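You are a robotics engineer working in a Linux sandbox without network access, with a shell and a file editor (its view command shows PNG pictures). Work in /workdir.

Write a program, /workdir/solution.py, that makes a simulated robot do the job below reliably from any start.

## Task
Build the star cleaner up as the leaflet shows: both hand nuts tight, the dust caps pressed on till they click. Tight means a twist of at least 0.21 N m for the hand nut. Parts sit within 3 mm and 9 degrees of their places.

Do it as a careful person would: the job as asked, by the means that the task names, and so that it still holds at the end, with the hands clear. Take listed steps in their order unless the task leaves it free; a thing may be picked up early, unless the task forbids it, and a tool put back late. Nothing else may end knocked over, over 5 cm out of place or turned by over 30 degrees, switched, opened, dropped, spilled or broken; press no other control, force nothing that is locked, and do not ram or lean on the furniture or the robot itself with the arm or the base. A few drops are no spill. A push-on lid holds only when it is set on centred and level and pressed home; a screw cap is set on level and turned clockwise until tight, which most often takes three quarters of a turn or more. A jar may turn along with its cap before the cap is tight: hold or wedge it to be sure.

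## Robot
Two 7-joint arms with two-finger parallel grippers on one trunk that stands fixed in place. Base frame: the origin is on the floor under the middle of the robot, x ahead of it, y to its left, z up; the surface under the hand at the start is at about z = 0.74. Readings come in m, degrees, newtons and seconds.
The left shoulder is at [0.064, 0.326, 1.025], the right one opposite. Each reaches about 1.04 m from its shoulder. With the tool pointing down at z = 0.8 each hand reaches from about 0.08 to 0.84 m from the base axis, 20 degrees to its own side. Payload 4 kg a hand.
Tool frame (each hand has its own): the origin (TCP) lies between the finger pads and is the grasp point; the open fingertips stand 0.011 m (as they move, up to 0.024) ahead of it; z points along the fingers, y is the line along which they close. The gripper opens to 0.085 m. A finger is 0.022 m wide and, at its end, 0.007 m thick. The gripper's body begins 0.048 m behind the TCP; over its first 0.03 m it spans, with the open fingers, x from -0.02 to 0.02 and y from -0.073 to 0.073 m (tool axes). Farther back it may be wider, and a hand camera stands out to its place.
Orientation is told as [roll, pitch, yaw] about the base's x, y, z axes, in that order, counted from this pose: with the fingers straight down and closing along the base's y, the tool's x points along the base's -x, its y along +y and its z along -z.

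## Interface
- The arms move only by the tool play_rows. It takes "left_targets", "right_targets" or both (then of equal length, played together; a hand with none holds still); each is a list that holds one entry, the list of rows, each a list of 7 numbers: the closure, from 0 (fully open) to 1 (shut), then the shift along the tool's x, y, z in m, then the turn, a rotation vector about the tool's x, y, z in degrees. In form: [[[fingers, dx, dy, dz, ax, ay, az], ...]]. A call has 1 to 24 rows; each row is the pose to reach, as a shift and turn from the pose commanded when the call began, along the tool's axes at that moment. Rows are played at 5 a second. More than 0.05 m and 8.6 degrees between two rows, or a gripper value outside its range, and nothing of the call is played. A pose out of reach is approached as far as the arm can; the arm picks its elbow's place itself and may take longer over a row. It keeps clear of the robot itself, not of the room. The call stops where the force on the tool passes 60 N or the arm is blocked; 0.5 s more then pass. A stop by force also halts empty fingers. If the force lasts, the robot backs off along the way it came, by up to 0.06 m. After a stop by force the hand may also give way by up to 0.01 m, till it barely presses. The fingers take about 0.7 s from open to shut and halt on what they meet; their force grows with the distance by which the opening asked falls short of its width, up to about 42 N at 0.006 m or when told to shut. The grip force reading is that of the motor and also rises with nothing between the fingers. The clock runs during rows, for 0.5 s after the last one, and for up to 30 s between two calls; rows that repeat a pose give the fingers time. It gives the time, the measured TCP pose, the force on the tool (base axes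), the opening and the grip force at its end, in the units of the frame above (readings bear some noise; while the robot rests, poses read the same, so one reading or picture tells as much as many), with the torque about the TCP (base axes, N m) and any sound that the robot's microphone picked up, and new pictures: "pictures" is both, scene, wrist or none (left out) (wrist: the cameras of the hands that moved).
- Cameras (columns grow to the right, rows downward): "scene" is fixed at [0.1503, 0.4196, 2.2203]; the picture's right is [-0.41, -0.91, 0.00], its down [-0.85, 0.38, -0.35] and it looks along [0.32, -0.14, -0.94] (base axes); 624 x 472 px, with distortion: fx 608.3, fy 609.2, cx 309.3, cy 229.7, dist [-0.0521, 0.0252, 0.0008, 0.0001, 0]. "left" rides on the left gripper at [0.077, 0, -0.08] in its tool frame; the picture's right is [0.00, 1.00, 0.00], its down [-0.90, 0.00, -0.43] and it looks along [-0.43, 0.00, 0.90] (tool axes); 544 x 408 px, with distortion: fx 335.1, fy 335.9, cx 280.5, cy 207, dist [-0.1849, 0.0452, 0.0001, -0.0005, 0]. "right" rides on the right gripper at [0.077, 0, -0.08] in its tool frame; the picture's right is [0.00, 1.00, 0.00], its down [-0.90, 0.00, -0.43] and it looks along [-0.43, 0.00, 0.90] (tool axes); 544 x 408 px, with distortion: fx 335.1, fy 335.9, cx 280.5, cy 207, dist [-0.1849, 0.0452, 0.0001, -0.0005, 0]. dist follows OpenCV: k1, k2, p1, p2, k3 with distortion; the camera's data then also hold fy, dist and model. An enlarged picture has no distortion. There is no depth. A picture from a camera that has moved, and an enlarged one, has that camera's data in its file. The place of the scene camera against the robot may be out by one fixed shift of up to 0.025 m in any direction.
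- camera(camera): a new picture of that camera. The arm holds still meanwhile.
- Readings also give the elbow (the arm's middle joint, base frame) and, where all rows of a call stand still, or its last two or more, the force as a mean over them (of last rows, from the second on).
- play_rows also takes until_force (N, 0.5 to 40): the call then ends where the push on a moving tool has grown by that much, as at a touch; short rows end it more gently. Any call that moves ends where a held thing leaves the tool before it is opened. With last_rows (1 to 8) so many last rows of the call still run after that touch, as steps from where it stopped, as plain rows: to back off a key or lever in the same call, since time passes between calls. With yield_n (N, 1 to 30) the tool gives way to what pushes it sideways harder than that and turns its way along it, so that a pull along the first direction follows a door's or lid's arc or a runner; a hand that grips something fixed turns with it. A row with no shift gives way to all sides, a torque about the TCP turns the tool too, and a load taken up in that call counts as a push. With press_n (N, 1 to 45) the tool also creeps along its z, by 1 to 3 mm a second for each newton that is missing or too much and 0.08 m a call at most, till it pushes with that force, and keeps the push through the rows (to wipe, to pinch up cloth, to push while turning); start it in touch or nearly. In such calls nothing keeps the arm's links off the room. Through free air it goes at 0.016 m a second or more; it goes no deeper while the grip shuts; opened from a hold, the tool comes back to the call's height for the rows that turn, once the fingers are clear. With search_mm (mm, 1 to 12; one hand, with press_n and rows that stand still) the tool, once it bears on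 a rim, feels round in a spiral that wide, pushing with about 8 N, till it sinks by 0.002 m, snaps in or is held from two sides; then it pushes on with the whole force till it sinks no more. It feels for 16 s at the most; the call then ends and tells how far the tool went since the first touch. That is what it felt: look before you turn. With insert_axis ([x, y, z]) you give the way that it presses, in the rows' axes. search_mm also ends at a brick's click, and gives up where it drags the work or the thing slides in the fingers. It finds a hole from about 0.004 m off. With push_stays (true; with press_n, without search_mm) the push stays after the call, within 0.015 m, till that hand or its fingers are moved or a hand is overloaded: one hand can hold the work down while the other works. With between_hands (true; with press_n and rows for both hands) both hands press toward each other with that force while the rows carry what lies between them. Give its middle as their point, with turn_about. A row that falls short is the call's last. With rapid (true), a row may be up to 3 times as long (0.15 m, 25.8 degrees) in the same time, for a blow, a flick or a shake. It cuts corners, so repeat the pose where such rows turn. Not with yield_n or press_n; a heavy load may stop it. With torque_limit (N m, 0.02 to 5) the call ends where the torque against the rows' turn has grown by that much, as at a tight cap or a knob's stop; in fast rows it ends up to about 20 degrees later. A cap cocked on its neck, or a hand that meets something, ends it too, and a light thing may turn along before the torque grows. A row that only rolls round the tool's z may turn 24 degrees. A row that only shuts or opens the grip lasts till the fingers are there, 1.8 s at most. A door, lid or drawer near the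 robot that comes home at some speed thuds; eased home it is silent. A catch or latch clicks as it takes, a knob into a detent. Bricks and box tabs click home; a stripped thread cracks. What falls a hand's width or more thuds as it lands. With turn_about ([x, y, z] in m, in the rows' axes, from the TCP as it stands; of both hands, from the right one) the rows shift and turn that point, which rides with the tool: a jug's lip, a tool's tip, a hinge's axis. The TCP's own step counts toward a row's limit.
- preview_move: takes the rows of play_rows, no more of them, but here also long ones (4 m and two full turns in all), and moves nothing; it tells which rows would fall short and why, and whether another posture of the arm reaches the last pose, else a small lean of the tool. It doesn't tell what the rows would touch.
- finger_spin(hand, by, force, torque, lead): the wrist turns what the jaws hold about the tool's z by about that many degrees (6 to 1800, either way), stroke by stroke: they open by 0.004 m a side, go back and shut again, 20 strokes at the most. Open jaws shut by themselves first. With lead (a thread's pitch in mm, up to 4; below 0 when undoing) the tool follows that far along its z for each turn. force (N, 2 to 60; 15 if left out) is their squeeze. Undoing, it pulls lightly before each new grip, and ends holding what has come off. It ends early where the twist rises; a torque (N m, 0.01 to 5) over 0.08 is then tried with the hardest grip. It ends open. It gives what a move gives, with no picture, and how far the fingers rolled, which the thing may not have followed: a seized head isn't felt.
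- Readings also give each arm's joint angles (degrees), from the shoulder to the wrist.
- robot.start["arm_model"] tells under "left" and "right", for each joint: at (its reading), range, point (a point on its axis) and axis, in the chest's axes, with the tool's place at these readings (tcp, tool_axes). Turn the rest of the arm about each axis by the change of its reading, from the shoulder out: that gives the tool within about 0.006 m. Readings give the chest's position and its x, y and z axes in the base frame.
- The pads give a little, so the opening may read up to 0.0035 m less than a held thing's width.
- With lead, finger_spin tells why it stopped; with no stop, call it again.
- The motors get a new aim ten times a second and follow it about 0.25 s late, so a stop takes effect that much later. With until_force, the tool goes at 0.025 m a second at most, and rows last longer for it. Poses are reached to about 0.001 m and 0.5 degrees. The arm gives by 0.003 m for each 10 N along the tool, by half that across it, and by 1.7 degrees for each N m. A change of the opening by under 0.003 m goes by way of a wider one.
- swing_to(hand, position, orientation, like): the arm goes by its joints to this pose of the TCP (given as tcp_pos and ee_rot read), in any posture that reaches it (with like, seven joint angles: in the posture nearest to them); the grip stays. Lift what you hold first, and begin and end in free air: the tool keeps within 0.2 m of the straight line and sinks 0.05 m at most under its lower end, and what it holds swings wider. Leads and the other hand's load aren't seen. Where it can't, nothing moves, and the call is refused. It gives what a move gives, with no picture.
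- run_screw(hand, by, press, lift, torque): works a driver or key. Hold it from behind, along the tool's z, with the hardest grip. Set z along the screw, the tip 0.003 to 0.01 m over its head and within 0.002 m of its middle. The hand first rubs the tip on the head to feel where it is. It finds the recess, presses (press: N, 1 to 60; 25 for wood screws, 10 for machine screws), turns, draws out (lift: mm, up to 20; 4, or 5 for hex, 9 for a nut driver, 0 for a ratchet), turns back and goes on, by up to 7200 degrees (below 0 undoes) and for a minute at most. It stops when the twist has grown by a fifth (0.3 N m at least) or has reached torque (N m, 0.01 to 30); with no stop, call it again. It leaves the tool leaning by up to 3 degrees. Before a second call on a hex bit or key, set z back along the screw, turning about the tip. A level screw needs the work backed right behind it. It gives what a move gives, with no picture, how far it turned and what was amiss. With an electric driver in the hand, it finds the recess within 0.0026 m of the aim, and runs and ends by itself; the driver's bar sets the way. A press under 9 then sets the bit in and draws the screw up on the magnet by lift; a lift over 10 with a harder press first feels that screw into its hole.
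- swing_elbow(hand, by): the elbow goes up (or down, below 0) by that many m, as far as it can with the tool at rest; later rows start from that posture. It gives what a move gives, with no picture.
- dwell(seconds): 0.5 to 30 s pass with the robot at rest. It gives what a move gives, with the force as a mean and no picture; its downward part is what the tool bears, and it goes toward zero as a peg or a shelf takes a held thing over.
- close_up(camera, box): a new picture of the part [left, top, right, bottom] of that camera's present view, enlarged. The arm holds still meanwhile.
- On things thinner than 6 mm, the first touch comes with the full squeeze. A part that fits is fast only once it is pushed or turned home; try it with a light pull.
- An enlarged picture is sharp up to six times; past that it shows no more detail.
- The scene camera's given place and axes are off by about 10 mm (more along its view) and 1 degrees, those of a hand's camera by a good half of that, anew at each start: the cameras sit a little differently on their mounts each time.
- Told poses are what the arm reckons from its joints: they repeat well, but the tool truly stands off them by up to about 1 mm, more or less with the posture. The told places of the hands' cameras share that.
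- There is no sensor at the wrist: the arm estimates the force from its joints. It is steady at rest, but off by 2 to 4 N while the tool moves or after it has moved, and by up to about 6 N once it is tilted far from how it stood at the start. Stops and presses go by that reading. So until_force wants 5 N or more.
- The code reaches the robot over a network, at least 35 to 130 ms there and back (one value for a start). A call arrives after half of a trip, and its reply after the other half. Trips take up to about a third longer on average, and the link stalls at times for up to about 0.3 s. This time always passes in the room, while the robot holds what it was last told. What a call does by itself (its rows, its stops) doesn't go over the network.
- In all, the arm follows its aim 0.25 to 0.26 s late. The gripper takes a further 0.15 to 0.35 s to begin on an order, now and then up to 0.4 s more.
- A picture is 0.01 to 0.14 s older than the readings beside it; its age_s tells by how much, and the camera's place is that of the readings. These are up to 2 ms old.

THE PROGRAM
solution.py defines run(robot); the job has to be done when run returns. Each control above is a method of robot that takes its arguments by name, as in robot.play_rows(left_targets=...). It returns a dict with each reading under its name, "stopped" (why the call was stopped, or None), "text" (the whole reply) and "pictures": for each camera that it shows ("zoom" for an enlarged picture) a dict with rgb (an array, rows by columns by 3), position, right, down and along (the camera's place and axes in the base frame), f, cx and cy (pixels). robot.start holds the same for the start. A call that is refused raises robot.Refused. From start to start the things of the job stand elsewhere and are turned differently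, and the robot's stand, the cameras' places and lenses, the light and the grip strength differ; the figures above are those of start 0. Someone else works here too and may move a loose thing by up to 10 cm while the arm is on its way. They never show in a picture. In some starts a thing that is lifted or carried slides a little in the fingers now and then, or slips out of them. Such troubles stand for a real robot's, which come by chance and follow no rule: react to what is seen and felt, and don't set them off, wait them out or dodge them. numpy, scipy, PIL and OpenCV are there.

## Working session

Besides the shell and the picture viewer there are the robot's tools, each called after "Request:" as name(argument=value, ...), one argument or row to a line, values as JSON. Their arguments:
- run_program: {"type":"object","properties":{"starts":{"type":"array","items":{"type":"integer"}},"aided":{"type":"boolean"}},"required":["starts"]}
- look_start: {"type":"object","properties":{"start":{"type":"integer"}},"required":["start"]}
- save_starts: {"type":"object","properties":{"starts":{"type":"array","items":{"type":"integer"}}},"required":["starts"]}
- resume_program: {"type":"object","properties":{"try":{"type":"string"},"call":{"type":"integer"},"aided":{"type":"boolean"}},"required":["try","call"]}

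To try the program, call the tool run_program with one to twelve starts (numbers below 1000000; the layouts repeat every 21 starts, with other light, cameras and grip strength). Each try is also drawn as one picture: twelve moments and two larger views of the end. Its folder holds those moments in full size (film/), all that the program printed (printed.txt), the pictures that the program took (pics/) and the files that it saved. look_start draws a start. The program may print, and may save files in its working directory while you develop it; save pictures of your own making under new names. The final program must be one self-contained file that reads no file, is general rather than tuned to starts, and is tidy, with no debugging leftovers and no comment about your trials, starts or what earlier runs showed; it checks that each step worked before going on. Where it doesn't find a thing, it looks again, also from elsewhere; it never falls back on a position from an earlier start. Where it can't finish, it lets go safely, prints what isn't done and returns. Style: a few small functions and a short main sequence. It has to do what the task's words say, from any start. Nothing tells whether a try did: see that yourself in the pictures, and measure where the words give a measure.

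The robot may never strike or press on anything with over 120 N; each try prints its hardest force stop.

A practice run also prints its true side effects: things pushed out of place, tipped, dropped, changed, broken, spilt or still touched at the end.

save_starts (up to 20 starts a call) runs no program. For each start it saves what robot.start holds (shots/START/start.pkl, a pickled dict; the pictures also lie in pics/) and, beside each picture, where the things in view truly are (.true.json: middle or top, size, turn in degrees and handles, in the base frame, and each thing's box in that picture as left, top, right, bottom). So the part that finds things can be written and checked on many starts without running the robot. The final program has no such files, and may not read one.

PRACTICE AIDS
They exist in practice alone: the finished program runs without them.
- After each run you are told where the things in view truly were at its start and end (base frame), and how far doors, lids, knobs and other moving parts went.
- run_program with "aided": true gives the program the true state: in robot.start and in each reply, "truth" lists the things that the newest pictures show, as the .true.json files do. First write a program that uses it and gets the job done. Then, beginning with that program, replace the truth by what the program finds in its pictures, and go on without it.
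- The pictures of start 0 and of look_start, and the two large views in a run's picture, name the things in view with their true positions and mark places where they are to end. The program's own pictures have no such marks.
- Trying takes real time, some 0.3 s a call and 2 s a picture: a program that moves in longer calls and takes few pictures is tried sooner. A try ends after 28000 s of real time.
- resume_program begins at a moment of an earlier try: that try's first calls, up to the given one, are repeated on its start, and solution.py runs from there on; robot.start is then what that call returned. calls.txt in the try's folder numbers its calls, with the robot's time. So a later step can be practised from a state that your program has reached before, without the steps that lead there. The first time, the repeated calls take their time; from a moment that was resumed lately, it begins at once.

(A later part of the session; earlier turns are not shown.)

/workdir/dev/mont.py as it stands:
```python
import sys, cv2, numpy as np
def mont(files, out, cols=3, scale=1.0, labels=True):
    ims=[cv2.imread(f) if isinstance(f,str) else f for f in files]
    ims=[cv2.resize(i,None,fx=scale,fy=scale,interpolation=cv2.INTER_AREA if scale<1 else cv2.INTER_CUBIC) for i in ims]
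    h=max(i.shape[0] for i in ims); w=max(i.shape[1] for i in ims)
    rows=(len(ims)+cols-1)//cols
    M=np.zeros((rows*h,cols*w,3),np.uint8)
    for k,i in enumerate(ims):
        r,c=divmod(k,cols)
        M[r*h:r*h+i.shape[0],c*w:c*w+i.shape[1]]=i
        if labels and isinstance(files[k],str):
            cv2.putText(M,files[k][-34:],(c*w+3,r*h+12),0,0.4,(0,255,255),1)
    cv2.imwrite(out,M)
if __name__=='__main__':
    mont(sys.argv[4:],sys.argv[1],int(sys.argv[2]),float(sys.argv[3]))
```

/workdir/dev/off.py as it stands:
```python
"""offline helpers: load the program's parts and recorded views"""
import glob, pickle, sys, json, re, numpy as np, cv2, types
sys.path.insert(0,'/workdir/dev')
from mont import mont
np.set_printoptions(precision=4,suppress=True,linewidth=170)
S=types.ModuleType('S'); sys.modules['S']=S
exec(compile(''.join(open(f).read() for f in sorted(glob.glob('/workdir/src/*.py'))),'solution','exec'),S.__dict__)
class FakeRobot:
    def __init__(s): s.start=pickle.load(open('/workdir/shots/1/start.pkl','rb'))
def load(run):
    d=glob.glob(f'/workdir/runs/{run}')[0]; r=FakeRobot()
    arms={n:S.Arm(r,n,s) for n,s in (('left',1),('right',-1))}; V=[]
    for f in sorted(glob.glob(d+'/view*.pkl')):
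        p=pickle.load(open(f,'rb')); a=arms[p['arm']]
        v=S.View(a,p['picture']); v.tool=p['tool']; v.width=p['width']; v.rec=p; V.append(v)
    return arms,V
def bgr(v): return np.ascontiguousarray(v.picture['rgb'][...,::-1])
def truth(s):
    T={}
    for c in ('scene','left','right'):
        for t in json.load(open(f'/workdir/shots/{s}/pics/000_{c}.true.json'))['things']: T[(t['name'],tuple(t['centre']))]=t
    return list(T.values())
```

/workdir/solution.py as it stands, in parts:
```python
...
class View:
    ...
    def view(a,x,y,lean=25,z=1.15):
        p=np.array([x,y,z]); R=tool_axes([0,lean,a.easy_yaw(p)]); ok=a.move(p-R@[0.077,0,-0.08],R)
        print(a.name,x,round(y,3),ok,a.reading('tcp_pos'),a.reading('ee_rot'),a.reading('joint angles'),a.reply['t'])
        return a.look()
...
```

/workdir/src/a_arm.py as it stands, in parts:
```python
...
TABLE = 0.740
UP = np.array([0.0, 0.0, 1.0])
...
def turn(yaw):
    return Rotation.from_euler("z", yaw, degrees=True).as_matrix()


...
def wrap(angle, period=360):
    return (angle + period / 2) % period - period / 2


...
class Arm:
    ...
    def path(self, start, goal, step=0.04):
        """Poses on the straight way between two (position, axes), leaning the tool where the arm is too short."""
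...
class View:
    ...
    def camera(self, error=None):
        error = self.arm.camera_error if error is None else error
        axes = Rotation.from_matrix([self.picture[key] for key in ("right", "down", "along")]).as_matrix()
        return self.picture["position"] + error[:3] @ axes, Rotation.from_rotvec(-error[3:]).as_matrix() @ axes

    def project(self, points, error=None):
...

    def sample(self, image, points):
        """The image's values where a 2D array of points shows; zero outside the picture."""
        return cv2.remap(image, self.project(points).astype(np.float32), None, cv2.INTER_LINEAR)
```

View /workdir/dev/m1.png

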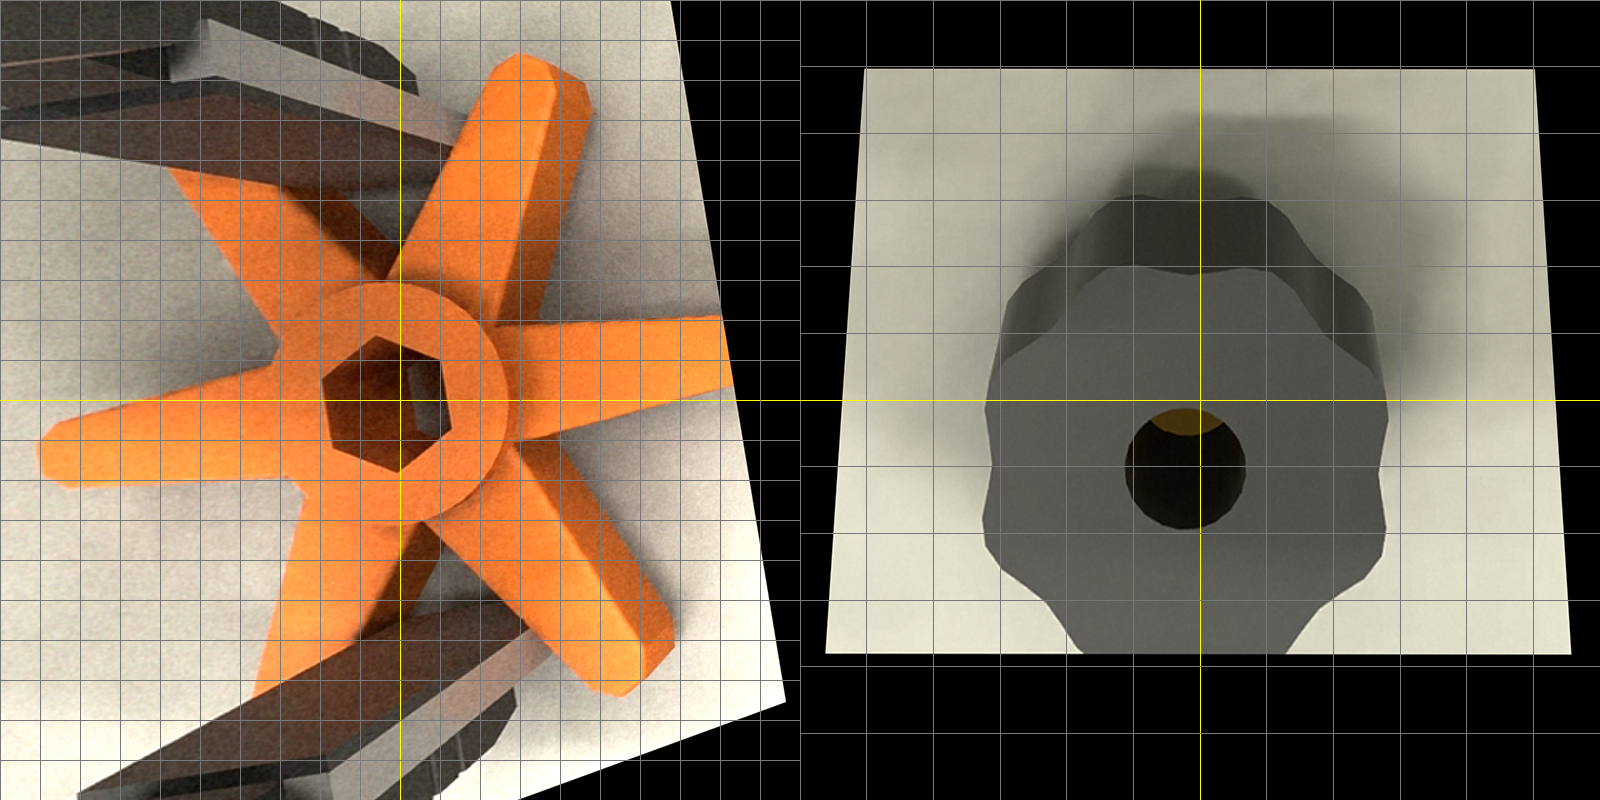

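```bash
cd /workdir; cat > src/b_shapes.py <<'EOF'


def rim(corners, z, lower=False, closed=True, spacing=0.002):
    """Edge points of an outline: rows of place (3), direction (3), and whether its wall has to face the camera."""
    corners = np.c_[corners, np.broadcast_to(z, len(corners))]
    rows = []
    for a, b in zip(corners, np.roll(corners, -1, 0) if closed else corners[1:]):
        length = np.linalg.norm(b - a)
        count = max(1, round(length / spacing))
        rows += [[*(a + (b - a) * (k + 0.5) / count), *((b - a) / length), lower] for k in range(count)]
    return np.array(rows)


def circle(radius, count=40, y=0.0, phase=0.0):
    angles = np.radians(phase) + np.arange(count) * 2 * np.pi / count
    return np.c_[radius * np.cos(angles), y + radius * np.sin(angles)]


def rectangle(half_x, half_y):
    return np.array([(1, 1), (-1, 1), (-1, -1), (1, -1)]) * [half_x, half_y]


def prism(corners, foot, top, **options):
    return np.vstack([rim(corners, top, **options), rim(corners, foot, lower=True, **options)])


def wheel_edges():
    arm = np.array([(15, -7.1), (43, -4.1), (46, -1.7), (46, 1.7), (43, 4.1), (15, 7.1)]) / 1000
    arms = [prism(arm @ turn(yaw)[:2, :2].T, 0.002, 0.012, closed=False, spacing=0.004) for yaw in range(0, 360, 60)]
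    return np.vstack(arms + [rim(circle(0.00843, 6, phase=30), 0.014, spacing=0.001)])


def nut_edges():
    lobes = 0.0152 + 0.0008 * np.cos(np.arange(48) * np.pi / 3)
    return np.vstack([prism(circle(lobes, 48), 0.006, 0.019), rim(circle(0.0045, 32), 0.019)])


def bar_edges():
    holes = [rim(circle(radius, 20, y)[:, ::-1], 0.012)
             for radius, y in ((0.0045, -POST), (0.0055, -SHAFT), (0.0055, SHAFT), (0.0045, POST))]
    return np.vstack(holes + [prism(rectangle(0.116, 0.016), 0, 0.012, spacing=0.005)])


@dataclass(eq=False)
class Kind:
    """A kind of part.  Its yaw points along a wheel's arm, a nut's lobe or the bar."""
    name: str
    edges: np.ndarray
    height: float
    radius: float           # of its outline round its middle (the bar: round its centre line)
    width: float            # the opening at which the fingers hold it
    period: float = 0       # the turn after which it looks the same; 0 if it is round
    grip_yaw: float = 0     # the tool's yaw against its own in a good grip
    half_length: float = 0


SHAFT, POST = 0.033, 0.100      # the uprights stand this far to either side of the base's middle
DECK, SHOULDER, PIN_TOP = TABLE + 0.040, TABLE + 0.126, TABLE + 0.152
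ORANGE = Kind("orange star wheel", wheel_edges(), 0.014, 0.046, 0.0584, 60)
BLUE = Kind("blue star wheel", wheel_edges(), 0.014, 0.046, 0.0584, 60)
RING = Kind("spacer ring", np.vstack([prism(circle(0.015), 0, 0.014), rim(circle(0.0085), 0.014)]), 0.014, 0.015, 0.030)
BAR = Kind("bridge bar", bar_edges(), 0.012, 0.018, 0.032, 180, half_length=0.104)
NUT = Kind("hand nut", nut_edges(), 0.019, 0.016, 0.0293, 45, 22.5)
CAP = Kind("dust cap", prism(circle(0.011), 0, 0.018), 0.018, 0.011, 0.0216)
POST_EDGES = np.vstack([rim(circle(0.010), SHOULDER - TABLE), rim(circle(0.0033, 20), 0.1515)])
SHAFT_EDGES = np.vstack([rim(circle(0.0081, 6), 0.122, spacing=0.001), rim(circle(0.0035, 24), 0.1495)])
EOF
cat > src/c_vision.py <<'EOF'


def placed(points, places):
    """The points (n, 3) of a thing for each of its places (k, 4)."""
    places = np.atleast_2d(places)
    cos, sin = np.cos(np.radians(places[:, 3:])), np.sin(np.radians(places[:, 3:]))
    x, y, z = points.T
    return np.stack([cos * x - sin * y, sin * x + cos * y, z + 0 * cos], -1) + places[:, None, :3]


def edge_contrast(view, edges, places, blur):
    """How much the picture changes across each edge point (columns) for each of the places (rows)."""
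    middle = np.mean(places, 0)
    points, ahead = placed(edges[:, :3], middle)[0], placed(edges[:, :3] + 1e-4 * edges[:, 3:6], middle)[0]
    sight = view.camera()[0] - points
    pixels = view.project(points)
    shown = ((edges[:, 6] == 0) | (np.cross(sight, ahead - points)[:, 2] > 0)) & view.inside(pixels)
    if not shown.any():
        return np.zeros((len(places), 1))
    along = (view.project(ahead) - pixels)[shown]
    along = (along / np.linalg.norm(along, axis=1, keepdims=True)).astype(np.float32)
    sigma = max(0.8, blur * view.picture["f"] / np.linalg.norm(sight, axis=1).mean())
    image = cv2.GaussianBlur(np.log(view.rgb), (0, 0), sigma) * sigma / 8
    slope = np.dstack([cv2.Sobel(image, -1, 1, 0), cv2.Sobel(image, -1, 0, 1)])
    slope = view.sample(slope, placed(edges[shown, :3], places))
    across = slope[..., :3] * along[:, 1:] - slope[..., 3:] * along[:, :1]
    lengthwise = slope[..., :3] * along[:, :1] + slope[..., 3:] * along[:, 1:]
    return np.maximum(np.linalg.norm(across, axis=-1) - np.linalg.norm(lengthwise, axis=-1), 0)


def fit(views, edges, place, spans, rounds=3):
    """Shift a thing along the spans (rows of x, y, z, yaw) till its edges lie on those of the pictures.

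    Returns the place and the share of the edge points that have an edge of a picture under them.
    """
    spans = np.array([span for span in spans if np.any(span)], float)
    steps = np.stack(np.meshgrid(*[np.linspace(-1, 1, 9)] * len(spans)), -1).reshape(-1, len(spans))
    for _ in range(rounds):
        places = place + steps @ spans
        blur = np.abs(spans[:, :3]).max() / 7
        contrast = np.hstack([edge_contrast(view, edges, places, blur) for view in views])
        best = np.sqrt(contrast).mean(1).argmax()
        place, spans = places[best], spans / 3
    return place, (contrast[best] > 0.025).mean()


def fit_part(view, kind, place, span=0.006):
    twist = np.degrees(span / (kind.radius + kind.half_length)) if kind.period else 0
    return fit([view], kind.edges, place, np.diag([span, span, 0, min(twist, kind.period / 2)]))


GRID_STEP = 0.0015
GRID = np.stack(np.meshgrid(np.arange(0.24, 1.0, GRID_STEP), np.arange(-1, 1, GRID_STEP), TABLE + 0.015, indexing="ij"), -1)[:, :, 0]


def top_view(view):
    """The table as seen from straight above: its brightness, and a mask for each colour of the parts."""
    rgb = view.sample(view.rgb, GRID)
    seen = rgb.min(-1) >= 4
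    light = np.log(np.maximum(rgb, 4))
    tint = light[..., ::2] - light[..., 1:2]
    grey = seen & (np.linalg.norm(tint, axis=-1) < 0.3)
    tint -= np.median(tint[grey], 0)
    hue, vivid = np.degrees(np.arctan2(tint[..., 1], tint[..., 0])), seen & (np.linalg.norm(tint, axis=-1) > 0.33)
    masks = {name: vivid & (np.abs(wrap(hue - middle)) < half)
             for name, middle, half in ((ORANGE, -48, 20), (CAP, -85, 15), (BLUE, 122, 30), ("green", -150, 30))}
    brightness = np.where(seen, light.mean(-1) - np.median(light[grey]), 0)
    masks[NUT] = ~vivid & (brightness < -0.45)
    return brightness, masks


def likeness(image, inner, outer, window):
    """For each spot, how much the image around it looks like a bright ring or disc."""
    half = round(window / GRID_STEP)
    radius = np.hypot(*np.mgrid[-half:half + 1, -half:half + 1]) * GRID_STEP
    pattern = ((radius >= inner) & (radius <= outer)).astype(np.float32)
    noise = np.indices(image.shape).sum(0) % 2 * 0.05
    return np.pad(cv2.matchTemplate((image + noise).astype(np.float32), pattern, cv2.TM_CCOEFF_NORMED), half)


def peaks(score, least):
    return GRID[(score == maximum_filter(score, 15)) & (score > least)][:, :2]


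def guesses(view):
    """Kinds and rough places of what looks like a part on the table."""
    brightness, masks = top_view(view)
    for kind in (ORANGE, BLUE):
        points = GRID[masks[kind]] @ [1, 1j, 0]
        for x, y in peaks(likeness(masks[kind], 0, 0.026, 0.036), 0.4):
            near = points[np.abs(points - x - 1j * y) < 0.045] - x - 1j * y
            yield kind, (x, y, TABLE, np.angle(np.sum(near ** 6 / (np.abs(near) ** 5 + 1e-15)), deg=True) / 6)
    for kind, image, inner in ((CAP, masks[CAP], 0), (NUT, masks[NUT], 0), (RING, brightness, 0.0085)):
        for x, y in peaks(likeness(image, inner, kind.radius + 0.001, kind.radius + 0.005), 0.45):
            yield kind, (x, y, TABLE, 0)
    holes = peaks(likeness(-brightness, 0, 0.005, 0.011), 0.6) @ [1, 1j]
    for a, b in zip(*np.nonzero(np.triu(np.abs(np.abs(holes[:, None] - holes) - 2 * SHAFT) < 0.005))):
        middle, way = (holes[a] + holes[b]) / 2, (holes[b] - holes[a]) / np.abs(holes[b] - holes[a])
        if any(np.abs(holes - middle - end * way).min() < 0.006 for end in (-POST, POST)):
            yield BAR, (middle.real, middle.imag, TABLE, np.angle(way, deg=True))
EOF
python3 - <<'EOF'
import re
s=open('/workdir/src/a_arm.py').read()
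s=s.replace('''    def sample(self, image, points):''','''    def inside(self, pixels, margin=2):
        return ((pixels > margin) & (pixels < np.array(self.rgb.shape[1::-1]) - 1 - margin)).all(-1)

    def sample(self, image, points):''')
open('/workdir/src/a_arm.py','w').write(s)
EOF
cat > dev/t3.py <<'EOF'
import sys,time; sys.path.insert(0,'dev')
from off import *
rows=[]
for s in map(int,sys.argv[1:]):
    arms,V=load(f'014_start{s}'); T=truth(s); t0=time.time()
    for i,v in enumerate(V):
        if v.rec['box']: continue
        for k,g in S.guesses(v):
            p,q=S.fit_part(v,k,np.array(g))
            d=min([np.hypot(*(p[:2]-t['centre'][:2])) for t in T if t['name']==k.name])
            rows.append((s,i,k.name,*p,q,d,np.hypot(*(p[:2]-g[:2])),*v.project(p[:3]),v.camera()[0][2]))
    print(s,time.time()-t0,len(V))
pickle.dump(rows,open(f'dev/det{sys.argv[1]}.pkl','wb'))
EOF
(python3 dev/t3.py 0 1 2 3 4 5 & python3 dev/t3.py 6 7 8 9 10; wait)
cat > dev/t4.py <<'EOF'
import pickle,numpy as np
np.set_printoptions(precision=2,suppress=True,linewidth=170)
R=pickle.load(open('dev/det0.pkl','rb'))+pickle.load(open('dev/det6.pkl','rb'))
for n in sorted(set(r[2] for r in R)):
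    g=np.array([r[7:10] for r in R if r[2]==n and r[8]<0.02]); b=np.array([r[7] for r in R if r[2]==n and r[8]>=0.02])
    print(n,len(g),'q',np.percentile(g[:,0],[0,2,10,50,90]),'err',np.percentile(g[:,1]*1e3,[50,90,100]),'shift',np.percentile(g[:,2]*1e3,[50,90,100]),'| false',len(b),np.percentile(b,[10,50,90,100]) if len(b) else '')
EOF
python3 dev/t4.py
```

```text
6 18.323928117752075 26
7 18.60504126548767 27
8 17.582208395004272 26
9 17.728596448898315 27
10 21.143946409225464 27
0 20.5635027885437 26
1 22.325820684432983 27
2 23.948714017868042 27
3 17.69209599494934 27
4 17.198787927627563 27
5 15.509081363677979 26
blue star wheel 255 q [0.23 0.36 0.76 0.95 0.98] err [ 7.32 13.92 19.65] shift [ 5.78  9.25 12.26] | false 156 [0.25 0.35 0.43 0.95]
bridge bar 32 q [0.53 0.54 0.7  0.89 1.  ] err [ 6.48 11.21 12.47] shift [2.2  3.49 4.32] | false 60 [0.53 0.66 0.74 0.83]
dust cap 48 q [0.45 0.47 0.81 1.   1.  ] err [ 6.88 11.9  18.73] shift [ 0.94  3.42 10.33] | false 241 [0.34 0.54 1.   1.  ]
hand nut 169 q [0.21 0.46 0.65 0.94 0.98] err [ 8.   15.16 19.72] shift [ 2.32  6.84 10.6 ] | false 1372 [0.16 0.32 0.61 0.97]
orange star wheel 293 q [0.19 0.31 0.74 0.96 0.99] err [ 6.2  12.8  19.62] shift [ 5.3   8.98 11.1 ] | false 266 [0.25 0.35 0.41 0.58]
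spacer ring 715 q [0.61 0.83 0.88 0.95 1.  ] err [ 6.02 10.23 19.83] shift [0.69 1.32 2.6 ] | false 52 [0.39 0.54 0.97 1.  ]
```

```bash
cd /workdir; ls src; cat >> dev/off.py <<'EOF'
def draw(im,v,edges,p,col=(0,255,255),scale=1):
    for u in v.project(S.placed(edges[:,:3],np.array(p,float))[0]):
        cv2.circle(im,tuple(int(round(c*16)) for c in (u+0.5)*scale-0.5),8,col,-1,cv2.LINE_AA,4)
EOF
cat > dev/t5.py <<'EOF'
import sys,time; sys.path.insert(0,'dev')
from off import *
arms,V=load('014_start6'); ims=[]
for i in (3,6,13,15,16,17):
    v=V[i]; im=bgr(v).copy()
    for k,g in S.guesses(v):
        p,q=S.fit_part(v,k,np.array(g)); draw(im,v,k.edges,p,(0,255,255) if q>0.7 else (0,0,255))
        u=v.project(np.array(g[:3])+[0,0,0.014]).astype(int); cv2.drawMarker(im,tuple(map(int,u)),(255,0,255),0,6); cv2.putText(im,f'{k.name[:4]} {q:.2f}',tuple(map(int,u+8)),0,0.35,(255,255,255))
    ims.append(im)
mont(ims,'dev/m1.png',3,1.15)
EOF
python3 dev/t5.py
```

```text
a_arm.py
b_shapes.py
c_vision.py
```

View /workdir/dev/m1.png

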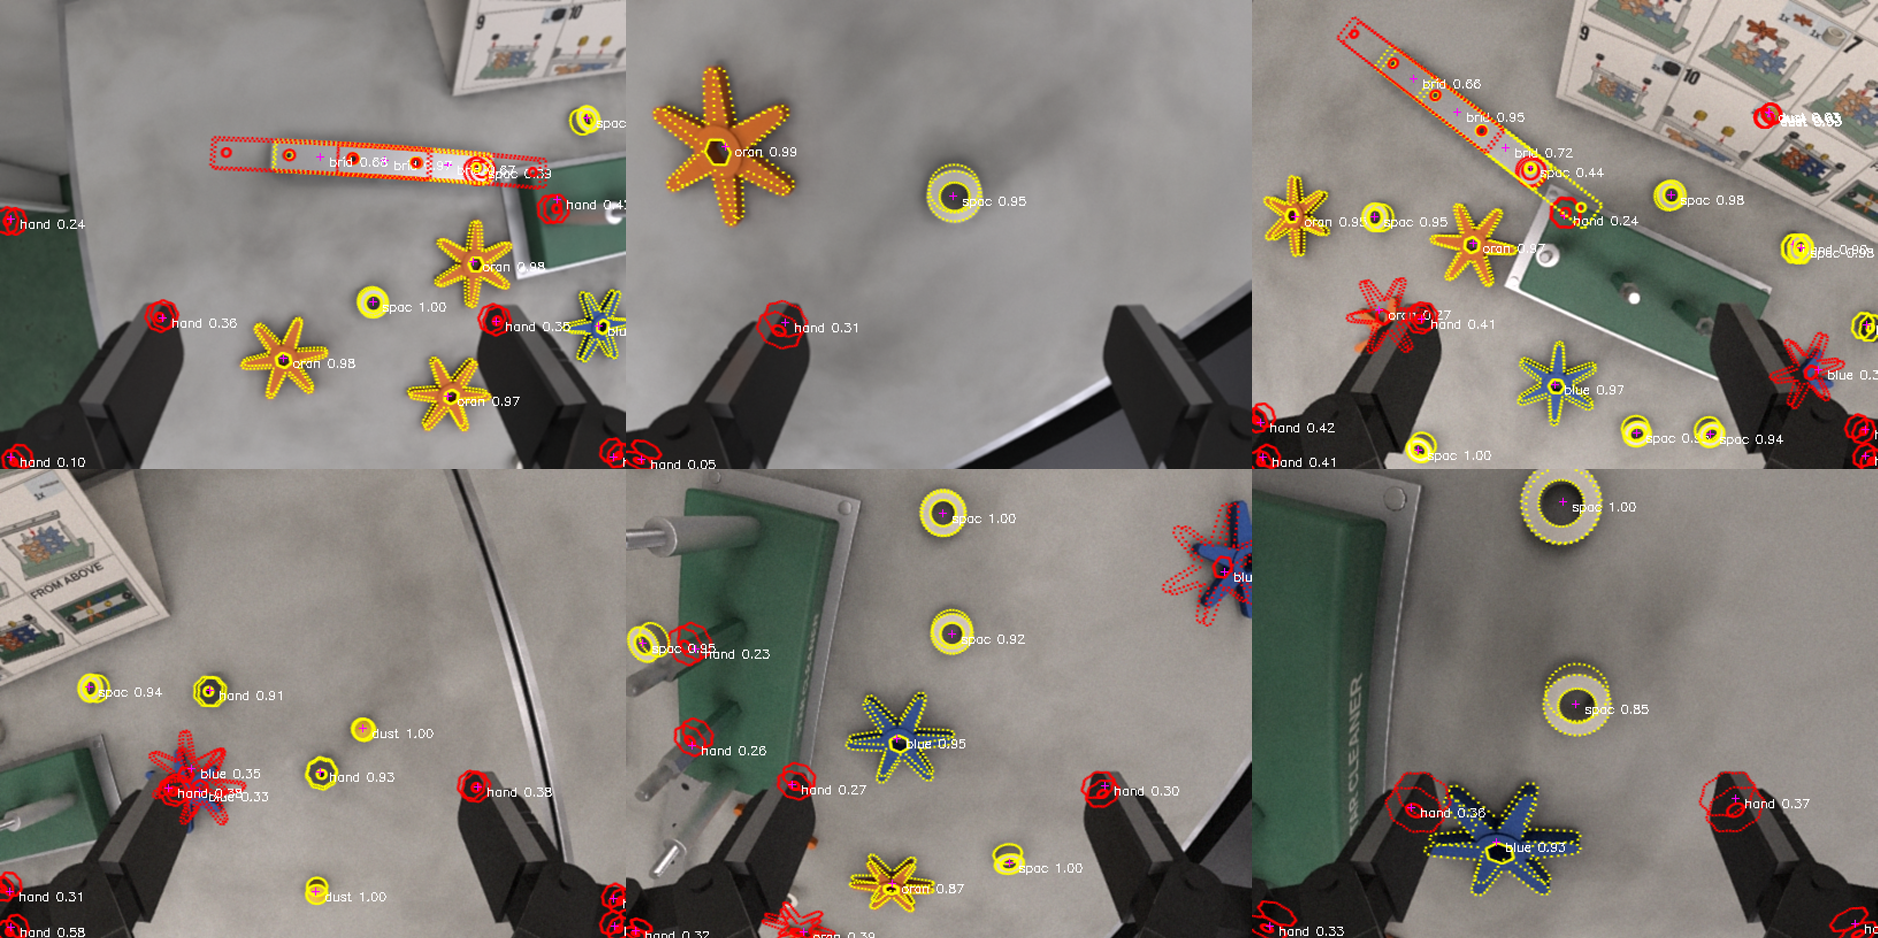

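```bash
cd /workdir; python3 - <<'EOF'
s=open('src/c_vision.py').read()
i=s.index('def guesses(view):')
s=s[:i]+'''def guesses(view):
    """Kinds and rough places of what looks like a part on the table."""
    brightness, masks = top_view(view)
    for kind in (ORANGE, BLUE):
        points = GRID[masks[kind]] @ [1, 1j, 0]
        for middle in peaks(likeness(masks[kind], disc(0, 0.03, 0.045)), 0.4):
            for _ in range(3):
                near = points[np.abs(points - middle) < 0.05]
                middle = near.mean()
            arms = np.sum((near - middle) ** 6 / (np.abs(near - middle) ** 5 + 1e-15))
            yield kind, middle, np.angle(arms, deg=True) / 6
    for kind, image, inner, least in ((CAP, masks[CAP], 0, 0.6), (NUT, masks[NUT], 0, 0.62), (RING, brightness, 0.0085, 0.45)):
        for middle in peaks(likeness(image, disc(inner, kind.radius + 0.001, kind.radius + 0.005)), least):
            yield kind, middle, 0
    holes = peaks(likeness(-brightness, disc(0, 0.005, 0.011)), 0.55)
    for a, b in zip(*np.nonzero(np.triu(np.abs(np.abs(holes[:, None] - holes) - 2 * SHAFT) < 0.005))):
        middle, way = (holes[a] + holes[b]) / 2, (holes[b] - holes[a]) / np.abs(holes[b] - holes[a])
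        if any(np.abs(holes - middle - end * way).min() < 0.006 for end in (-POST, POST)):
            yield BAR, middle, np.angle(way, deg=True)


@dataclass(eq=False)
class Part:
    kind: Kind
    place: np.ndarray
    quality: float = 1.0

    def distance(self, points):
        """How far the points are from it."""
        x, y, z = np.moveaxis((points - self.place[:3]) @ turn(self.place[3]), -1, 0)
        return np.maximum(np.hypot(np.maximum(np.abs(x) - self.kind.half_length, 0), y) - self.kind.radius, z - self.kind.height)

    def overlaps(self, other):
        return min(self.distance(other.place[:3]), other.distance(self.place[:3])) <= 0


def find_parts(view):
    found = [Part(kind, *fit_part(view, kind, np.array([middle.real, middle.imag, TABLE, yaw]), 0.007))
             for kind, middle, yaw in guesses(view)]
    kept = []
    for part in sorted(found, key=lambda part: -part.quality):
        whole = view.inside(view.project(placed(part.kind.edges[:, :3], part.place)[0])).mean() > 0.9
        if part.quality > 0.76 and whole and not any(part.overlaps(other) for other in kept):
            kept.append(part)
    return kept


def find_base(view):
    """The base's place and how well it fits, or None."""
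    pattern = np.pad(np.ones((round(0.11 / GRID_STEP) | 1, round(0.25 / GRID_STEP) | 1), np.float32), 10)
    score = likeness(top_view(view)[1]["green"], pattern)
    if score.max() < 0.4:
        return None
    middle = GRID.reshape(-1, 3)[score.argmax()]
    middle += (view.camera()[0] - middle) * (DECK - 0.01 - middle[2]) / (view.camera()[0] - middle)[2]
    return fit([view], BASE_EDGES, np.r_[middle[:2], TABLE, 0], np.diag([0.024, 0.024, 0, 10]), 4)


def calibrate(arm, views):
    """Work out how the hand's camera sits on its mount from where the same parts show from different sides.

    Returns whether the views agree.
    """
    sightings = [(view, part) for view in views for part in find_parts(view) if part.kind is not BAR]
    for _ in range(2):
        tops, rows = [], []
        for view, part in sightings:
            part.place = fit_part(view, part.kind, part.place, 0.004)[0]
            top = part.place[:3] + part.kind.height * UP
            index = next((k for k, other in enumerate(tops) if np.linalg.norm(other - top) < 0.025), len(tops))
            tops += [top] * (index == len(tops))
            rows.append((view, part, index, view.project(top)))
        if not rows or np.bincount([row[2] for row in rows]).max() < 4:
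            return False
        tops = np.array(tops)

        def misses(values):
            tops[:, :2] = values[6:].reshape(-1, 2)
            pixels = [view.project(tops[index], values[:6]) - pixel for view, _, index, pixel in rows]
            return np.r_[np.ravel(pixels), values[:6] * 20]

        result = least_squares(misses, np.r_[arm.camera_error, tops[:, :2].ravel()], loss="soft_l1", f_scale=0.4, x_scale=1e-3)
        arm.camera_error = result.x[:6]
        for _, part, index, _ in rows:
            part.place[:2] = tops[index, :2]
    calibrate.info = (len(rows), len(tops), np.percentile(np.abs(result.fun), [50, 80, 100]))
    return np.percentile(np.abs(result.fun), 80) < 1
'''
s=s.replace('''def likeness(image, inner, outer, window):
    """For each spot, how much the image around it looks like a bright ring or disc."""
    half = round(window / GRID_STEP)
    radius = np.hypot(*np.mgrid[-half:half + 1, -half:half + 1]) * GRID_STEP
    pattern = ((radius >= inner) & (radius <= outer)).astype(np.float32)
    noise = np.indices(image.shape).sum(0) % 2 * 0.05
    return np.pad(cv2.matchTemplate((image + noise).astype(np.float32), pattern, cv2.TM_CCOEFF_NORMED), half)


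def peaks(score, least):
    return GRID[(score == maximum_filter(score, 15)) & (score > least)][:, :2]
''','''def disc(inner, outer, window):
    half = round(window / GRID_STEP)
    radius = np.hypot(*np.mgrid[-half:half + 1, -half:half + 1]) * GRID_STEP
    return ((radius >= inner) & (radius <= outer)).astype(np.float32)


def likeness(image, pattern):
    """For each spot, how much the image around it looks like the pattern.  The added grain keeps plain areas low."""
    grain = np.indices(image.shape).sum(0) % 2 * 0.05
    score = cv2.matchTemplate((image + grain).astype(np.float32), pattern, cv2.TM_CCOEFF_NORMED)
    return np.pad(score, [(size // 2, size // 2) for size in pattern.shape])


def peaks(score, least):
    """The spots, as x + iy, where the score peaks."""
    return GRID[(score == maximum_filter(score, 15)) & (score > least)] @ [1, 1j, 0]
''')
open('src/c_vision.py','w').write(s)
s=open('src/b_shapes.py').read()
s+='''BASE_EDGES = np.vstack([prism(rectangle(0.05, 0.12), 0.004, 0.038, spacing=0.006)] + [
    edges + [0, y, 0, 0, 0, 0, 0] for edges, y in zip((POST_EDGES, SHAFT_EDGES, SHAFT_EDGES, POST_EDGES), (POST, SHAFT, -SHAFT, -POST))])
'''
open('src/b_shapes.py','w').write(s)
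EOF
cat > dev/t6.py <<'EOF'
import sys,time; sys.path.insert(0,'dev')
from off import *
out={}
for s in map(int,sys.argv[1:]):
    arms,V=load(f'014_start{s}'); T=truth(s); t0=time.time(); txt=''
    for n,a in arms.items():
        cal=[v for v in V if v.arm is a and not v.rec['box'] and v.tool[0][2]<0.96 and v.tool[0][0]<0.62]
        sur=[v for v in V if v.arm is a and v.tool[0][2]>1.0]
        a.camera_error=np.zeros(6); ok=S.calibrate(a,cal+sur); e2=a.camera_error.copy()
        a.camera_error=np.zeros(6); ok=S.calibrate(a,cal); e=a.camera_error
        txt+=f'{s} {n:5} {ok} {S.calibrate.info} {np.round(e[:3]*1e3,1)} {np.round(np.degrees(e[3:]),2)} with survey diff {np.round((e2-e)[:3]*1e3,1)} {np.round(np.degrees((e2-e)[3:]),2)}\n'
        out[s,n]=e
    print(txt,end='')
pickle.dump(out,open(f'dev/cal{sys.argv[1]}.pkl','wb'))
EOF
(python3 dev/t6.py 0 1 2 3 4 5 > dev/a.txt & python3 dev/t6.py 6 7 8 9 10 > dev/b.txt; wait); cat dev/a.txt dev/b.txt
```

```text
0 left  True (15, 6, array([0.0819, 0.1481, 0.3714])) [-0.4  5.4 -1.5] [ 0.31 -0.23 -0.08] with survey diff [-0.1 -0.4 -0.5] [-0.1   0.05 -0.17]
0 right True (25, 12, array([0.0461, 0.1356, 0.2911])) [ 3.2 -3.2 -1.3] [ 0.29 -0.23 -0.11] with survey diff [-0.4 -0.3  0.5] [-0.07  0.11 -0.24]
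1 left  True (23, 8, array([0.1979, 0.3621, 1.0578])) [ 2.4 -3.1 -7.1] [0.18 0.2  0.87] with survey diff [-1.7  0.5 -0.2] [ 0.14  0.5  -1.24]
1 right True (17, 8, array([0.0955, 0.1801, 0.2951])) [-7.1  3.8  4.7] [-0.12  0.48  0.28] with survey diff [ 0.7 -0.6  0.3] [-0.14 -0.21  0.14]
2 left  True (13, 6, array([0.0366, 0.1359, 0.2501])) [ 2.5  1.1 -4.1] [0.39 0.15 0.11] with survey diff [-0.3 -0.2  0.2] [-0.05  0.1  -0.22]
2 right True (17, 9, array([0.0245, 0.0836, 0.1961])) [1.2 2.3 4.2] [-0.43 -0.49 -0.36] with survey diff [1.2 0.3 0.4] [ 0.08 -0.39  0.79]
3 left  True (19, 8, array([0.0728, 0.1616, 0.2231])) [ 1.2 -0.3  8. ] [-0.17  0.57  0.23] with survey diff [-0.1  0.1 -0.1] [ 0.03  0.03 -0.08]
3 right True (19, 8, array([0.0475, 0.1181, 0.2323])) [-4.3  0.8 -9.8] [ 0.67 -0.03  0.  ] with survey diff [ 0.   0.1 -0.2] [ 0.02 -0.02  0.15]
4 left  True (24, 11, array([ 0.1338,  0.266 , 21.8019])) [-7.2  0.4 -4.6] [-0.3   0.05  0.07] with survey diff [1.8 0.1 0.2] [ 0.03 -0.47  0.49]
4 right True (25, 9, array([0.1147, 0.2309, 0.6851])) [-0.3  5.6 -2.2] [-0.22  0.42  0.02] with survey diff [-0.2  0.2 -0.9] [ 0.02  0.07 -0.19]
5 left  True (22, 10, array([0.0641, 0.1278, 0.2443])) [ 4.5  1.8 -6.5] [0.51 0.25 0.03] with survey diff [ 0.1 -0.4 -1.1] [-0.14 -0.03  0.09]
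5 right False (34, 11, array([0.0776, 0.1667, 0.4018])) [0. 0. 0.] [0. 0. 0.] with survey diff [-5.5  2.1 14.2] [-0.3  -0.1   0.06]
6 left  True (14, 7, array([0.0397, 0.118 , 0.4188])) [-2.2  4.9  9.8] [ 0.28 -0.17 -0.12] with survey diff [-0.1  0.3  0.9] [ 0.09  0.05 -0.23]
6 right True (22, 12, array([0.0206, 0.0747, 0.2065])) [0.5 2.6 1.5] [-0.19 -0.33 -0.24] with survey diff [ 0.9  0.2 -1.2] [ 0.01 -0.3   0.52]
7 left  True (25, 9, array([0.0672, 0.1215, 0.2009])) [2.5 4.3 5.7] [0.15 0.02 0.02] with survey diff [ 0.1  0.1 -0. ] [ 0.04 -0.01 -0.17]
7 right True (29, 12, array([0.059 , 0.1657, 0.3205])) [5.7 0.7 1.3] [0.04 0.01 0.05] with survey diff [-0.3 -0.1 -0.8] [-0.02  0.11 -0.24]
8 left  True (23, 11, array([0.0598, 0.1656, 0.3778])) [-1.6  3.3 -2.7] [0.04 0.01 0.21] with survey diff [-0.4  0.1  0.5] [ 0.03  0.12 -0.17]
8 right True (22, 9, array([0.0865, 0.235 , 0.588 ])) [ 0.3 -0.7  4.3] [-0.36 -0.36 -0.2 ] with survey diff [-0.6 -0.1 -0.1] [-0.04  0.2  -0.39]
9 left  True (12, 6, array([0.0298, 0.0923, 0.2606])) [ 0.6 -3.8 -4.1] [ 0.59 -0.31 -0.09] with survey diff [ 0.5 -0.4 -1.6] [-0.14 -0.12  0.21]
9 right True (20, 7, array([0.0498, 0.0962, 0.1935])) [ 8.7 -3.4 -9.7] [ 0.16 -0.21 -0.12] with survey diff [-0.2 -0.2 -0.6] [-0.04  0.08 -0.27]
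10 left  True (16, 8, array([0.0939, 0.2466, 0.7271])) [-1.6  1.5 18.2] [ 0.69 -0.24 -0.04] with survey diff [-1.2 -1.9 -1.4] [-0.46  0.35 -0.52]
10 right True (23, 11, array([0.0353, 0.0958, 0.2038])) [-2.8 -3.5  5.9] [ 0.1  -0.25 -0.1 ] with survey diff [ 0.3  0.1 -0.5] [ 0.02 -0.06  0.03]
```

```bash
cd /workdir; python3 - <<'EOF'
s=open('src/c_vision.py').read()
i=s.index('def calibrate(arm, views):')
s=s[:i]+'''def calibrate(arm, views):
    """Work out how the hand's camera sits on its mount from where the same parts show in different views.

    Returns whether enough sightings agree.
    """
    for _ in range(2):
        tops, sightings = [], []
        for view in views:
            for part in find_parts(view):
                top = part.place[:3] + part.kind.height * UP
                index = next((k for k, other in enumerate(tops) if np.linalg.norm(other - top) < 0.025), len(tops))
                tops += [top] * (index == len(tops))
                sightings.append((view, index, view.project(top)))
        if len(sightings) - len(tops) < 5:
            return False
        tops = np.array(tops)

        def misses(values):
            tops[:, :2] = values[6:].reshape(-1, 2)
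            pixels = [view.project(tops[index], values[:6]) - pixel for view, index, pixel in sightings]
            return np.r_[np.ravel(pixels), values[:6] * 20]

        start = np.r_[arm.camera_error, tops[:, :2].ravel()]
        result = least_squares(misses, start, loss="soft_l1", f_scale=0.4, x_scale=1e-3)
        arm.camera_error = result.x[:6]
    calibrate.info = (len(sightings), len(tops), np.percentile(np.abs(result.fun), [50, 80, 100]))
    return np.percentile(np.abs(result.fun), 80) < 1
'''
open('src/c_vision.py','w').write(s)
EOF
cat > dev/t6.py <<'EOF'
import sys,time; sys.path.insert(0,'dev')
from off import *
out={}
for s in map(int,sys.argv[1:]):
    arms,V=load(f'014_start{s}'); T=truth(s); t0=time.time(); txt=''
    for n,a in arms.items():
        cal=[v for v in V if v.arm is a and not v.rec['box'] and v.tool[0][2]<0.96 and v.tool[0][0]<0.62]
        sur=[v for v in V if v.arm is a and v.tool[0][2]>1.0]
        ok=S.calibrate(a,cal+sur); e=a.camera_error; out[s,n]=e
        E=[]
        for v in cal[1:4]:
            for p in S.find_parts(v):
                d=min([p.place[:2]-t['centre'][:2] for t in T if t['name']==p.kind.name],key=np.linalg.norm)
                if np.linalg.norm(d)<0.01: E.append(d*1e3)
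        B=[S.find_base(v) for v in sur]; B=[b for b in B if b]; b=max(B,key=lambda b:b[1]) if B else None
        txt+=f'{s} {n:5} {ok} {S.calibrate.info} {np.round(e[:3]*1e3,1)} {np.round(np.degrees(e[3:]),2)} err {np.round(np.mean(E,0),1)} {np.round(np.std(E,0),1)} base {b and (b[0],round(b[1],2))} {[round(b[1],2) for b in B]}\n'
    print(txt.replace('np.float64','').replace('array',''),end='')
pickle.dump(out,open(f'dev/cal{sys.argv[1]}.pkl','wb'))
EOF
(python3 dev/t6.py 0 1 2 3 4 5 > dev/a.txt & python3 dev/t6.py 6 7 8 9 10 > dev/b.txt; wait); cat dev/a.txt dev/b.txt
```

```text
0 left  True (43, 11, ([0.0846, 0.1706, 0.4536])) [-0.4  5.  -2. ] [ 0.21 -0.18 -0.25] err [ 0.4 -0.2] [0.2 0.2] base (([0.6766, 0.0783, 0.74  , 0.    ]), (0.99)) [(0.99)]
0 right True (66, 14, ([0.1156, 0.2078, 0.9339])) [ 2.7 -3.5 -0.8] [ 0.22 -0.11 -0.34] err [-0.4 -0.8] [0.3 0.3] base (([ 0.6741,  0.0792,  0.74  , -0.0926]), (0.81)) [(0.81), (0.62)]
1 left  True (55, 12, ([0.2161, 0.4141, 0.8824])) [ 0.6 -2.5 -7.3] [ 0.33  0.71 -0.37] err [-0.6 -2.5] [0.4 0.5] base (([0.5225, 0.6849, 0.74  , 0.3704]), (0.31)) [(0.31)]
1 right True (58, 15, ([0.1419, 0.2941, 0.7548])) [-6.4  3.2  5. ] [-0.27  0.28  0.42] err [-0.8  0.9] [0.5 0.3] base (([ 0.6733, -0.0181,  0.74  ,  0.0926]), (0.84)) [(0.84), (0.52)]
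2 left  True (37, 9, ([0.0969, 0.1761, 0.506 ])) [ 2.2  0.9 -4. ] [ 0.34  0.26 -0.12] err [-1.4 -0.1] [0.2 0.1] base None []
2 right True (56, 15, ([0.096 , 0.182 , 0.6666])) [2.4 2.5 4.6] [-0.37 -0.88  0.43] err [0.2 1.1] [0.3 0.1] base (([ 0.6747, -0.0187,  0.74  , -0.1852]), (0.78)) [(0.78), (0.67)]
3 left  True (51, 14, ([0.055 , 0.1542, 0.4094])) [ 1.2 -0.2  7.9] [-0.14  0.6   0.14] err [ 0.1 -0.1] [0.3 0.2] base None []
3 right True (58, 15, ([0.0924, 0.1955, 0.8099])) [ -4.2   0.9 -10. ] [ 0.68 -0.06  0.15] err [ 1.2 -1.1] [0.4 0.2] base (([ 0.677 , -0.069 ,  0.74  ,  0.0926]), (0.96)) [(0.96), (0.83)]
4 left  True (59, 13, ([ 0.1296,  0.2992, 35.5709])) [-5.4  0.5 -4.4] [-0.26 -0.42  0.57] err [-0.  -0.1] [0.3 0.4] base (([0.6755, 0.0776, 0.74  , 0.    ]), (0.97)) [(0.97)]
4 right True (65, 15, ([0.1409, 0.3223, 0.9628])) [-0.5  5.7 -3.1] [-0.2   0.5  -0.18] err [-1.9  0.9] [0.5 0.4] base (([ 0.6718,  0.0817,  0.74  , -0.0926]), (0.79)) [(0.79), (0.47)]
5 left  True (70, 16, ([0.0999, 0.2091, 0.5015])) [ 4.6  1.4 -7.6] [0.38 0.22 0.12] err [ 0.5 -0.2] [0.3 0.5] base (([0.6766, 0.2831, 0.74  , 0.1852]), (0.96)) [(0.74), (0.72), (0.96), (0.72)]
5 right True (36, 11, ([0.1097, 0.2202, 0.9017])) [-5.5  2.2 14.1] [-0.3  -0.1   0.07] err [0.4 0.9] [0.6 0.4] base (([0.6753, 0.2665, 0.74  , 0.    ]), (0.69)) [(0.69)]
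6 left  True (31, 10, ([0.0947, 0.1776, 0.3738])) [-2.2  5.2 10.6] [ 0.37 -0.12 -0.36] err [-1.  -0.3] [0.3 0.2] base None []
6 right True (76, 17, ([0.0985, 0.2198, 0.9389])) [1.4 2.8 0.3] [-0.17 -0.63  0.28] err [-1.1  0. ] [0.3 0.2] base (([ 0.6748, -0.1174,  0.74  ,  0.0926]), (0.97)) [(0.97), (0.84), (0.81)]
7 left  True (63, 14, ([0.1046, 0.1972, 0.4193])) [2.7 4.4 5.7] [ 0.19  0.01 -0.15] err [-0.1  0.4] [0.4 0.3] base None []
7 right True (64, 15, ([0.1224, 0.2483, 1.6459])) [5.5 0.6 0.5] [-0.    0.1  -0.19] err [ 0.2 -0.1] [0.3 0.3] base (([ 0.6752, -0.0683,  0.74  ,  0.    ]), (0.97)) [(0.97), (0.82)]
8 left  True (61, 15, ([0.1255, 0.2478, 0.6212])) [-2.   3.4 -2.2] [0.08 0.14 0.05] err [ 0.2 -0.6] [0.2 0.3] base None []
8 right True (60, 14, ([0.1379, 0.2463, 0.5915])) [-0.3 -0.8  4.2] [-0.4  -0.16 -0.6 ] err [ 0.9 -0.8] [0.4 0.4] base (([ 0.6751, -0.0208,  0.74  , -0.1852]), (0.78)) [(0.78)]
9 left  True (49, 13, ([0.0922, 0.1895, 0.4465])) [ 1.  -4.3 -5.7] [ 0.44 -0.43  0.11] err [ 0.1 -0.2] [0.1 0.1] base None []
9 right True (62, 15, ([0.09  , 0.1891, 0.4393])) [  8.5  -3.6 -10.2] [ 0.12 -0.13 -0.4 ] err [-0.6 -1.1] [0.2 0.2] base (([ 0.6748, -0.0694,  0.74  ,  0.0926]), (0.96)) [(0.96), (0.79)]
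10 left  True (49, 11, ([0.1635, 0.2985, 0.7689])) [-2.9 -0.4 16.7] [ 0.24  0.13 -0.57] err [0.8 0.2] [0.2 0.4] base None []
10 right True (66, 15, ([0.0846, 0.1777, 0.7836])) [-2.6 -3.4  5.4] [ 0.11 -0.31 -0.06] err [-0.1 -0.7] [0.5 0.5] base (([ 0.6757, -0.0691,  0.74  ,  0.    ]), (0.96)) [(0.96), (0.81)]
```

```bash
cd /workdir; cat >> dev/off.py <<'EOF'
def calibrated(s):
    arms,V=load(f'014_start{s}'); C={**pickle.load(open('/workdir/dev/cal0.pkl','rb')),**pickle.load(open('/workdir/dev/cal6.pkl','rb'))}
    for n,a in arms.items(): a.camera_error=C[s,n]
    return arms,V
YB={0:0.08,1:-0.02,2:-0.02,3:-0.07,4:0.08,5:0.28,6:-0.12,7:-0.07,8:-0.02,9:-0.07,10:-0.07}
EOF
cat > dev/t7.py <<'EOF'
import sys,time; sys.path.insert(0,'dev')
from off import *
ims=[]
for s in range(11):
    arms,V=calibrated(s)
    for n,a in arms.items():
        Z=[v for v in V if v.arm is a and v.rec['box']]
        if not Z: continue
        last=V[V.index(Z[-1])+1]
        b,q=S.fit(Z+[last],S.BASE_EDGES[S.BASE_EDGES[:,2]>0.1],np.array([0.675,YB[s],0.74,0]),np.diag([0.005,0.005,0.003,1.5]),4)
        txt=f'{s} {n:5} {b} {q:.2f} |'
        for y,E in ((-0.1,S.POST_EDGES),(-0.033,S.SHAFT_EDGES),(0.033,S.SHAFT_EDGES),(0.1,S.POST_EDGES)):
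            g=np.r_[S.placed(np.array([[0,y,0]]),b)[0,0],b[3]]
            for v in Z+[last]:
                if v.inside(v.project(g[:3]+[0,0,0.15]),25) and v.inside(v.project(g[:3]+[0,0,0.12]),25):
                    p,q=S.fit([v],E,g,np.diag([0.003,0.003,0,0])); txt+=f' {y}{"" if v.rec["box"] else "f"}:{np.round((p-g)[:2]*1e3,1)}{q:.2f}'
                    if v.rec['box']:
                        im=bgr(v).copy(); draw(im,v,E,p); u=v.project(p[:3]+[0,0,0.135]).astype(int); im=cv2.copyMakeBorder(im,90,90,90,90,0); ims.append(im[u[1]:u[1]+180,u[0]:u[0]+180])
        print(txt)
mont(ims[:40],'dev/m1.png',10,1)
EOF
python3 dev/t7.py
```

```text
0 left  [0.6743 0.08   0.7392 0.4028] 0.66 | -0.033:[-0.1  0. ]0.82 0.033:[0.2 0. ]0.79 0.1:[-0.4 -0.4]0.52
1 left  [ 0.6727 -0.0225  0.741   0.4861] 0.68 | 0.033:[0. 0.]0.92 0.1:[-0.2 -0.4]0.45
1 right [ 0.6732 -0.0187  0.7402  0.2639] 0.77 | -0.1f:[-0.3 -0.3]0.52 -0.033f:[-0.2  0.2]0.76
2 left  [ 0.6738 -0.02    0.7384  0.875 ] 0.71 | 0.033:[ 0.  -0.1]0.97 0.1:[0.2 0.7]0.52
2 right [ 0.6744 -0.0187  0.7399  0.0417] 0.87 | -0.1f:[0.2 0.1]0.63 -0.033:[-0.1  0. ]0.96 -0.033f:[0. 0.]0.86 0.033:[0. 0.]0.99 0.033f:[0.2 0. ]0.92
3 left  [ 0.6715 -0.0683  0.7365 -1.375 ] 0.52 | 0.1f:[ 0.2 -0.3]0.55
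3 right [ 0.6752 -0.0708  0.7398  0.0972] 0.62 | -0.1:[-1.3  0.3]0.43 -0.1f:[0.2 0.1]0.62 -0.033:[ 0.  -0.1]0.65 -0.033f:[-0.2  0.3]0.76 0.033:[0.1 0.1]0.71 0.033f:[0.3 0.2]0.72
4 left  [0.6739 0.0787 0.7433 0.125 ] 0.66 | 0.033:[ 0.  -0.1]0.83
4 right [0.6687 0.0793 0.7357 1.7778] 0.68 | -0.1:[-0.1  0.3]0.57 -0.1f:[1.1 0. ]0.80
5 left  [0.6741 0.2796 0.7384 0.3472] 0.70 | -0.1:[-1.5 -0.5]0.50 -0.033:[-0.2  0. ]1.00 0.033:[0.2 0. ]1.00 0.1:[-0.2 -0.5]0.45 0.1f:[1.6 0.5]0.68
6 right [ 0.6732 -0.1195  0.7402 -0.1111] 0.71 | -0.1:[ 1.4 -0.7]0.37 -0.1f:[-0.1 -0.2]0.78 -0.033:[ 0.1 -0.1]0.78 -0.033f:[0.1 0.2]0.82 0.033:[0.  0.1]0.82 0.033f:[-0.1  0.1]0.81
7 left  [ 0.6755 -0.068   0.7356  1.3056] 0.57 | 0.1:[0.8 0.6]0.38 0.1f:[ 0.3 -0.1]0.65
7 right [ 0.6745 -0.0699  0.7394  0.1111] 0.70 | -0.1:[ 0.6 -0.5]0.38 -0.1f:[ 0.3 -0.3]0.68 -0.033:[-0.1  0.1]0.81 -0.033f:[0. 0.]0.76 0.033:[ 0.  -0.1]0.83 0.033f:[0.1 0. ]0.71
8 left  [ 0.6743 -0.0199  0.7407  0.3472] 0.80 | 0.033:[0. 0.]0.99 0.033f:[0. 0.]0.89 0.1f:[-0.2  0.2]0.50
8 right [ 0.6746 -0.0202  0.7404  0.6806] 0.74 | -0.1:[-2.  -0.3]0.50 -0.1f:[-0.4  0. ]0.68 -0.033:[0. 0.]0.97 -0.033f:[ 0.1 -0.1]0.90
9 left  [ 0.6745 -0.0698  0.7429  0.6389] 0.57 | 0.1f:[ 0.1 -0.1]0.43
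9 right [ 0.6734 -0.0707  0.7401 -0.0556] 0.68 | -0.1f:[ 0.3 -0.3]0.72 -0.033f:[0.2 0.3]0.78 0.033f:[0.1 0.1]0.76
10 left  [ 0.6735 -0.0681  0.7363 -0.5417] 0.50 | 0.1f:[-0.2 -0.2]0.72
10 right [ 0.6737 -0.0708  0.7399  0.0694] 0.65 | -0.1:[-1.   0.3]0.43 -0.1f:[ 0.3 -0.3]0.63 -0.033:[-0.1  0. ]0.64 -0.033f:[-0.1  0.3]0.79 0.033:[ 0.1 -0.1]0.75 0.033f:[0. 0.]0.82
```

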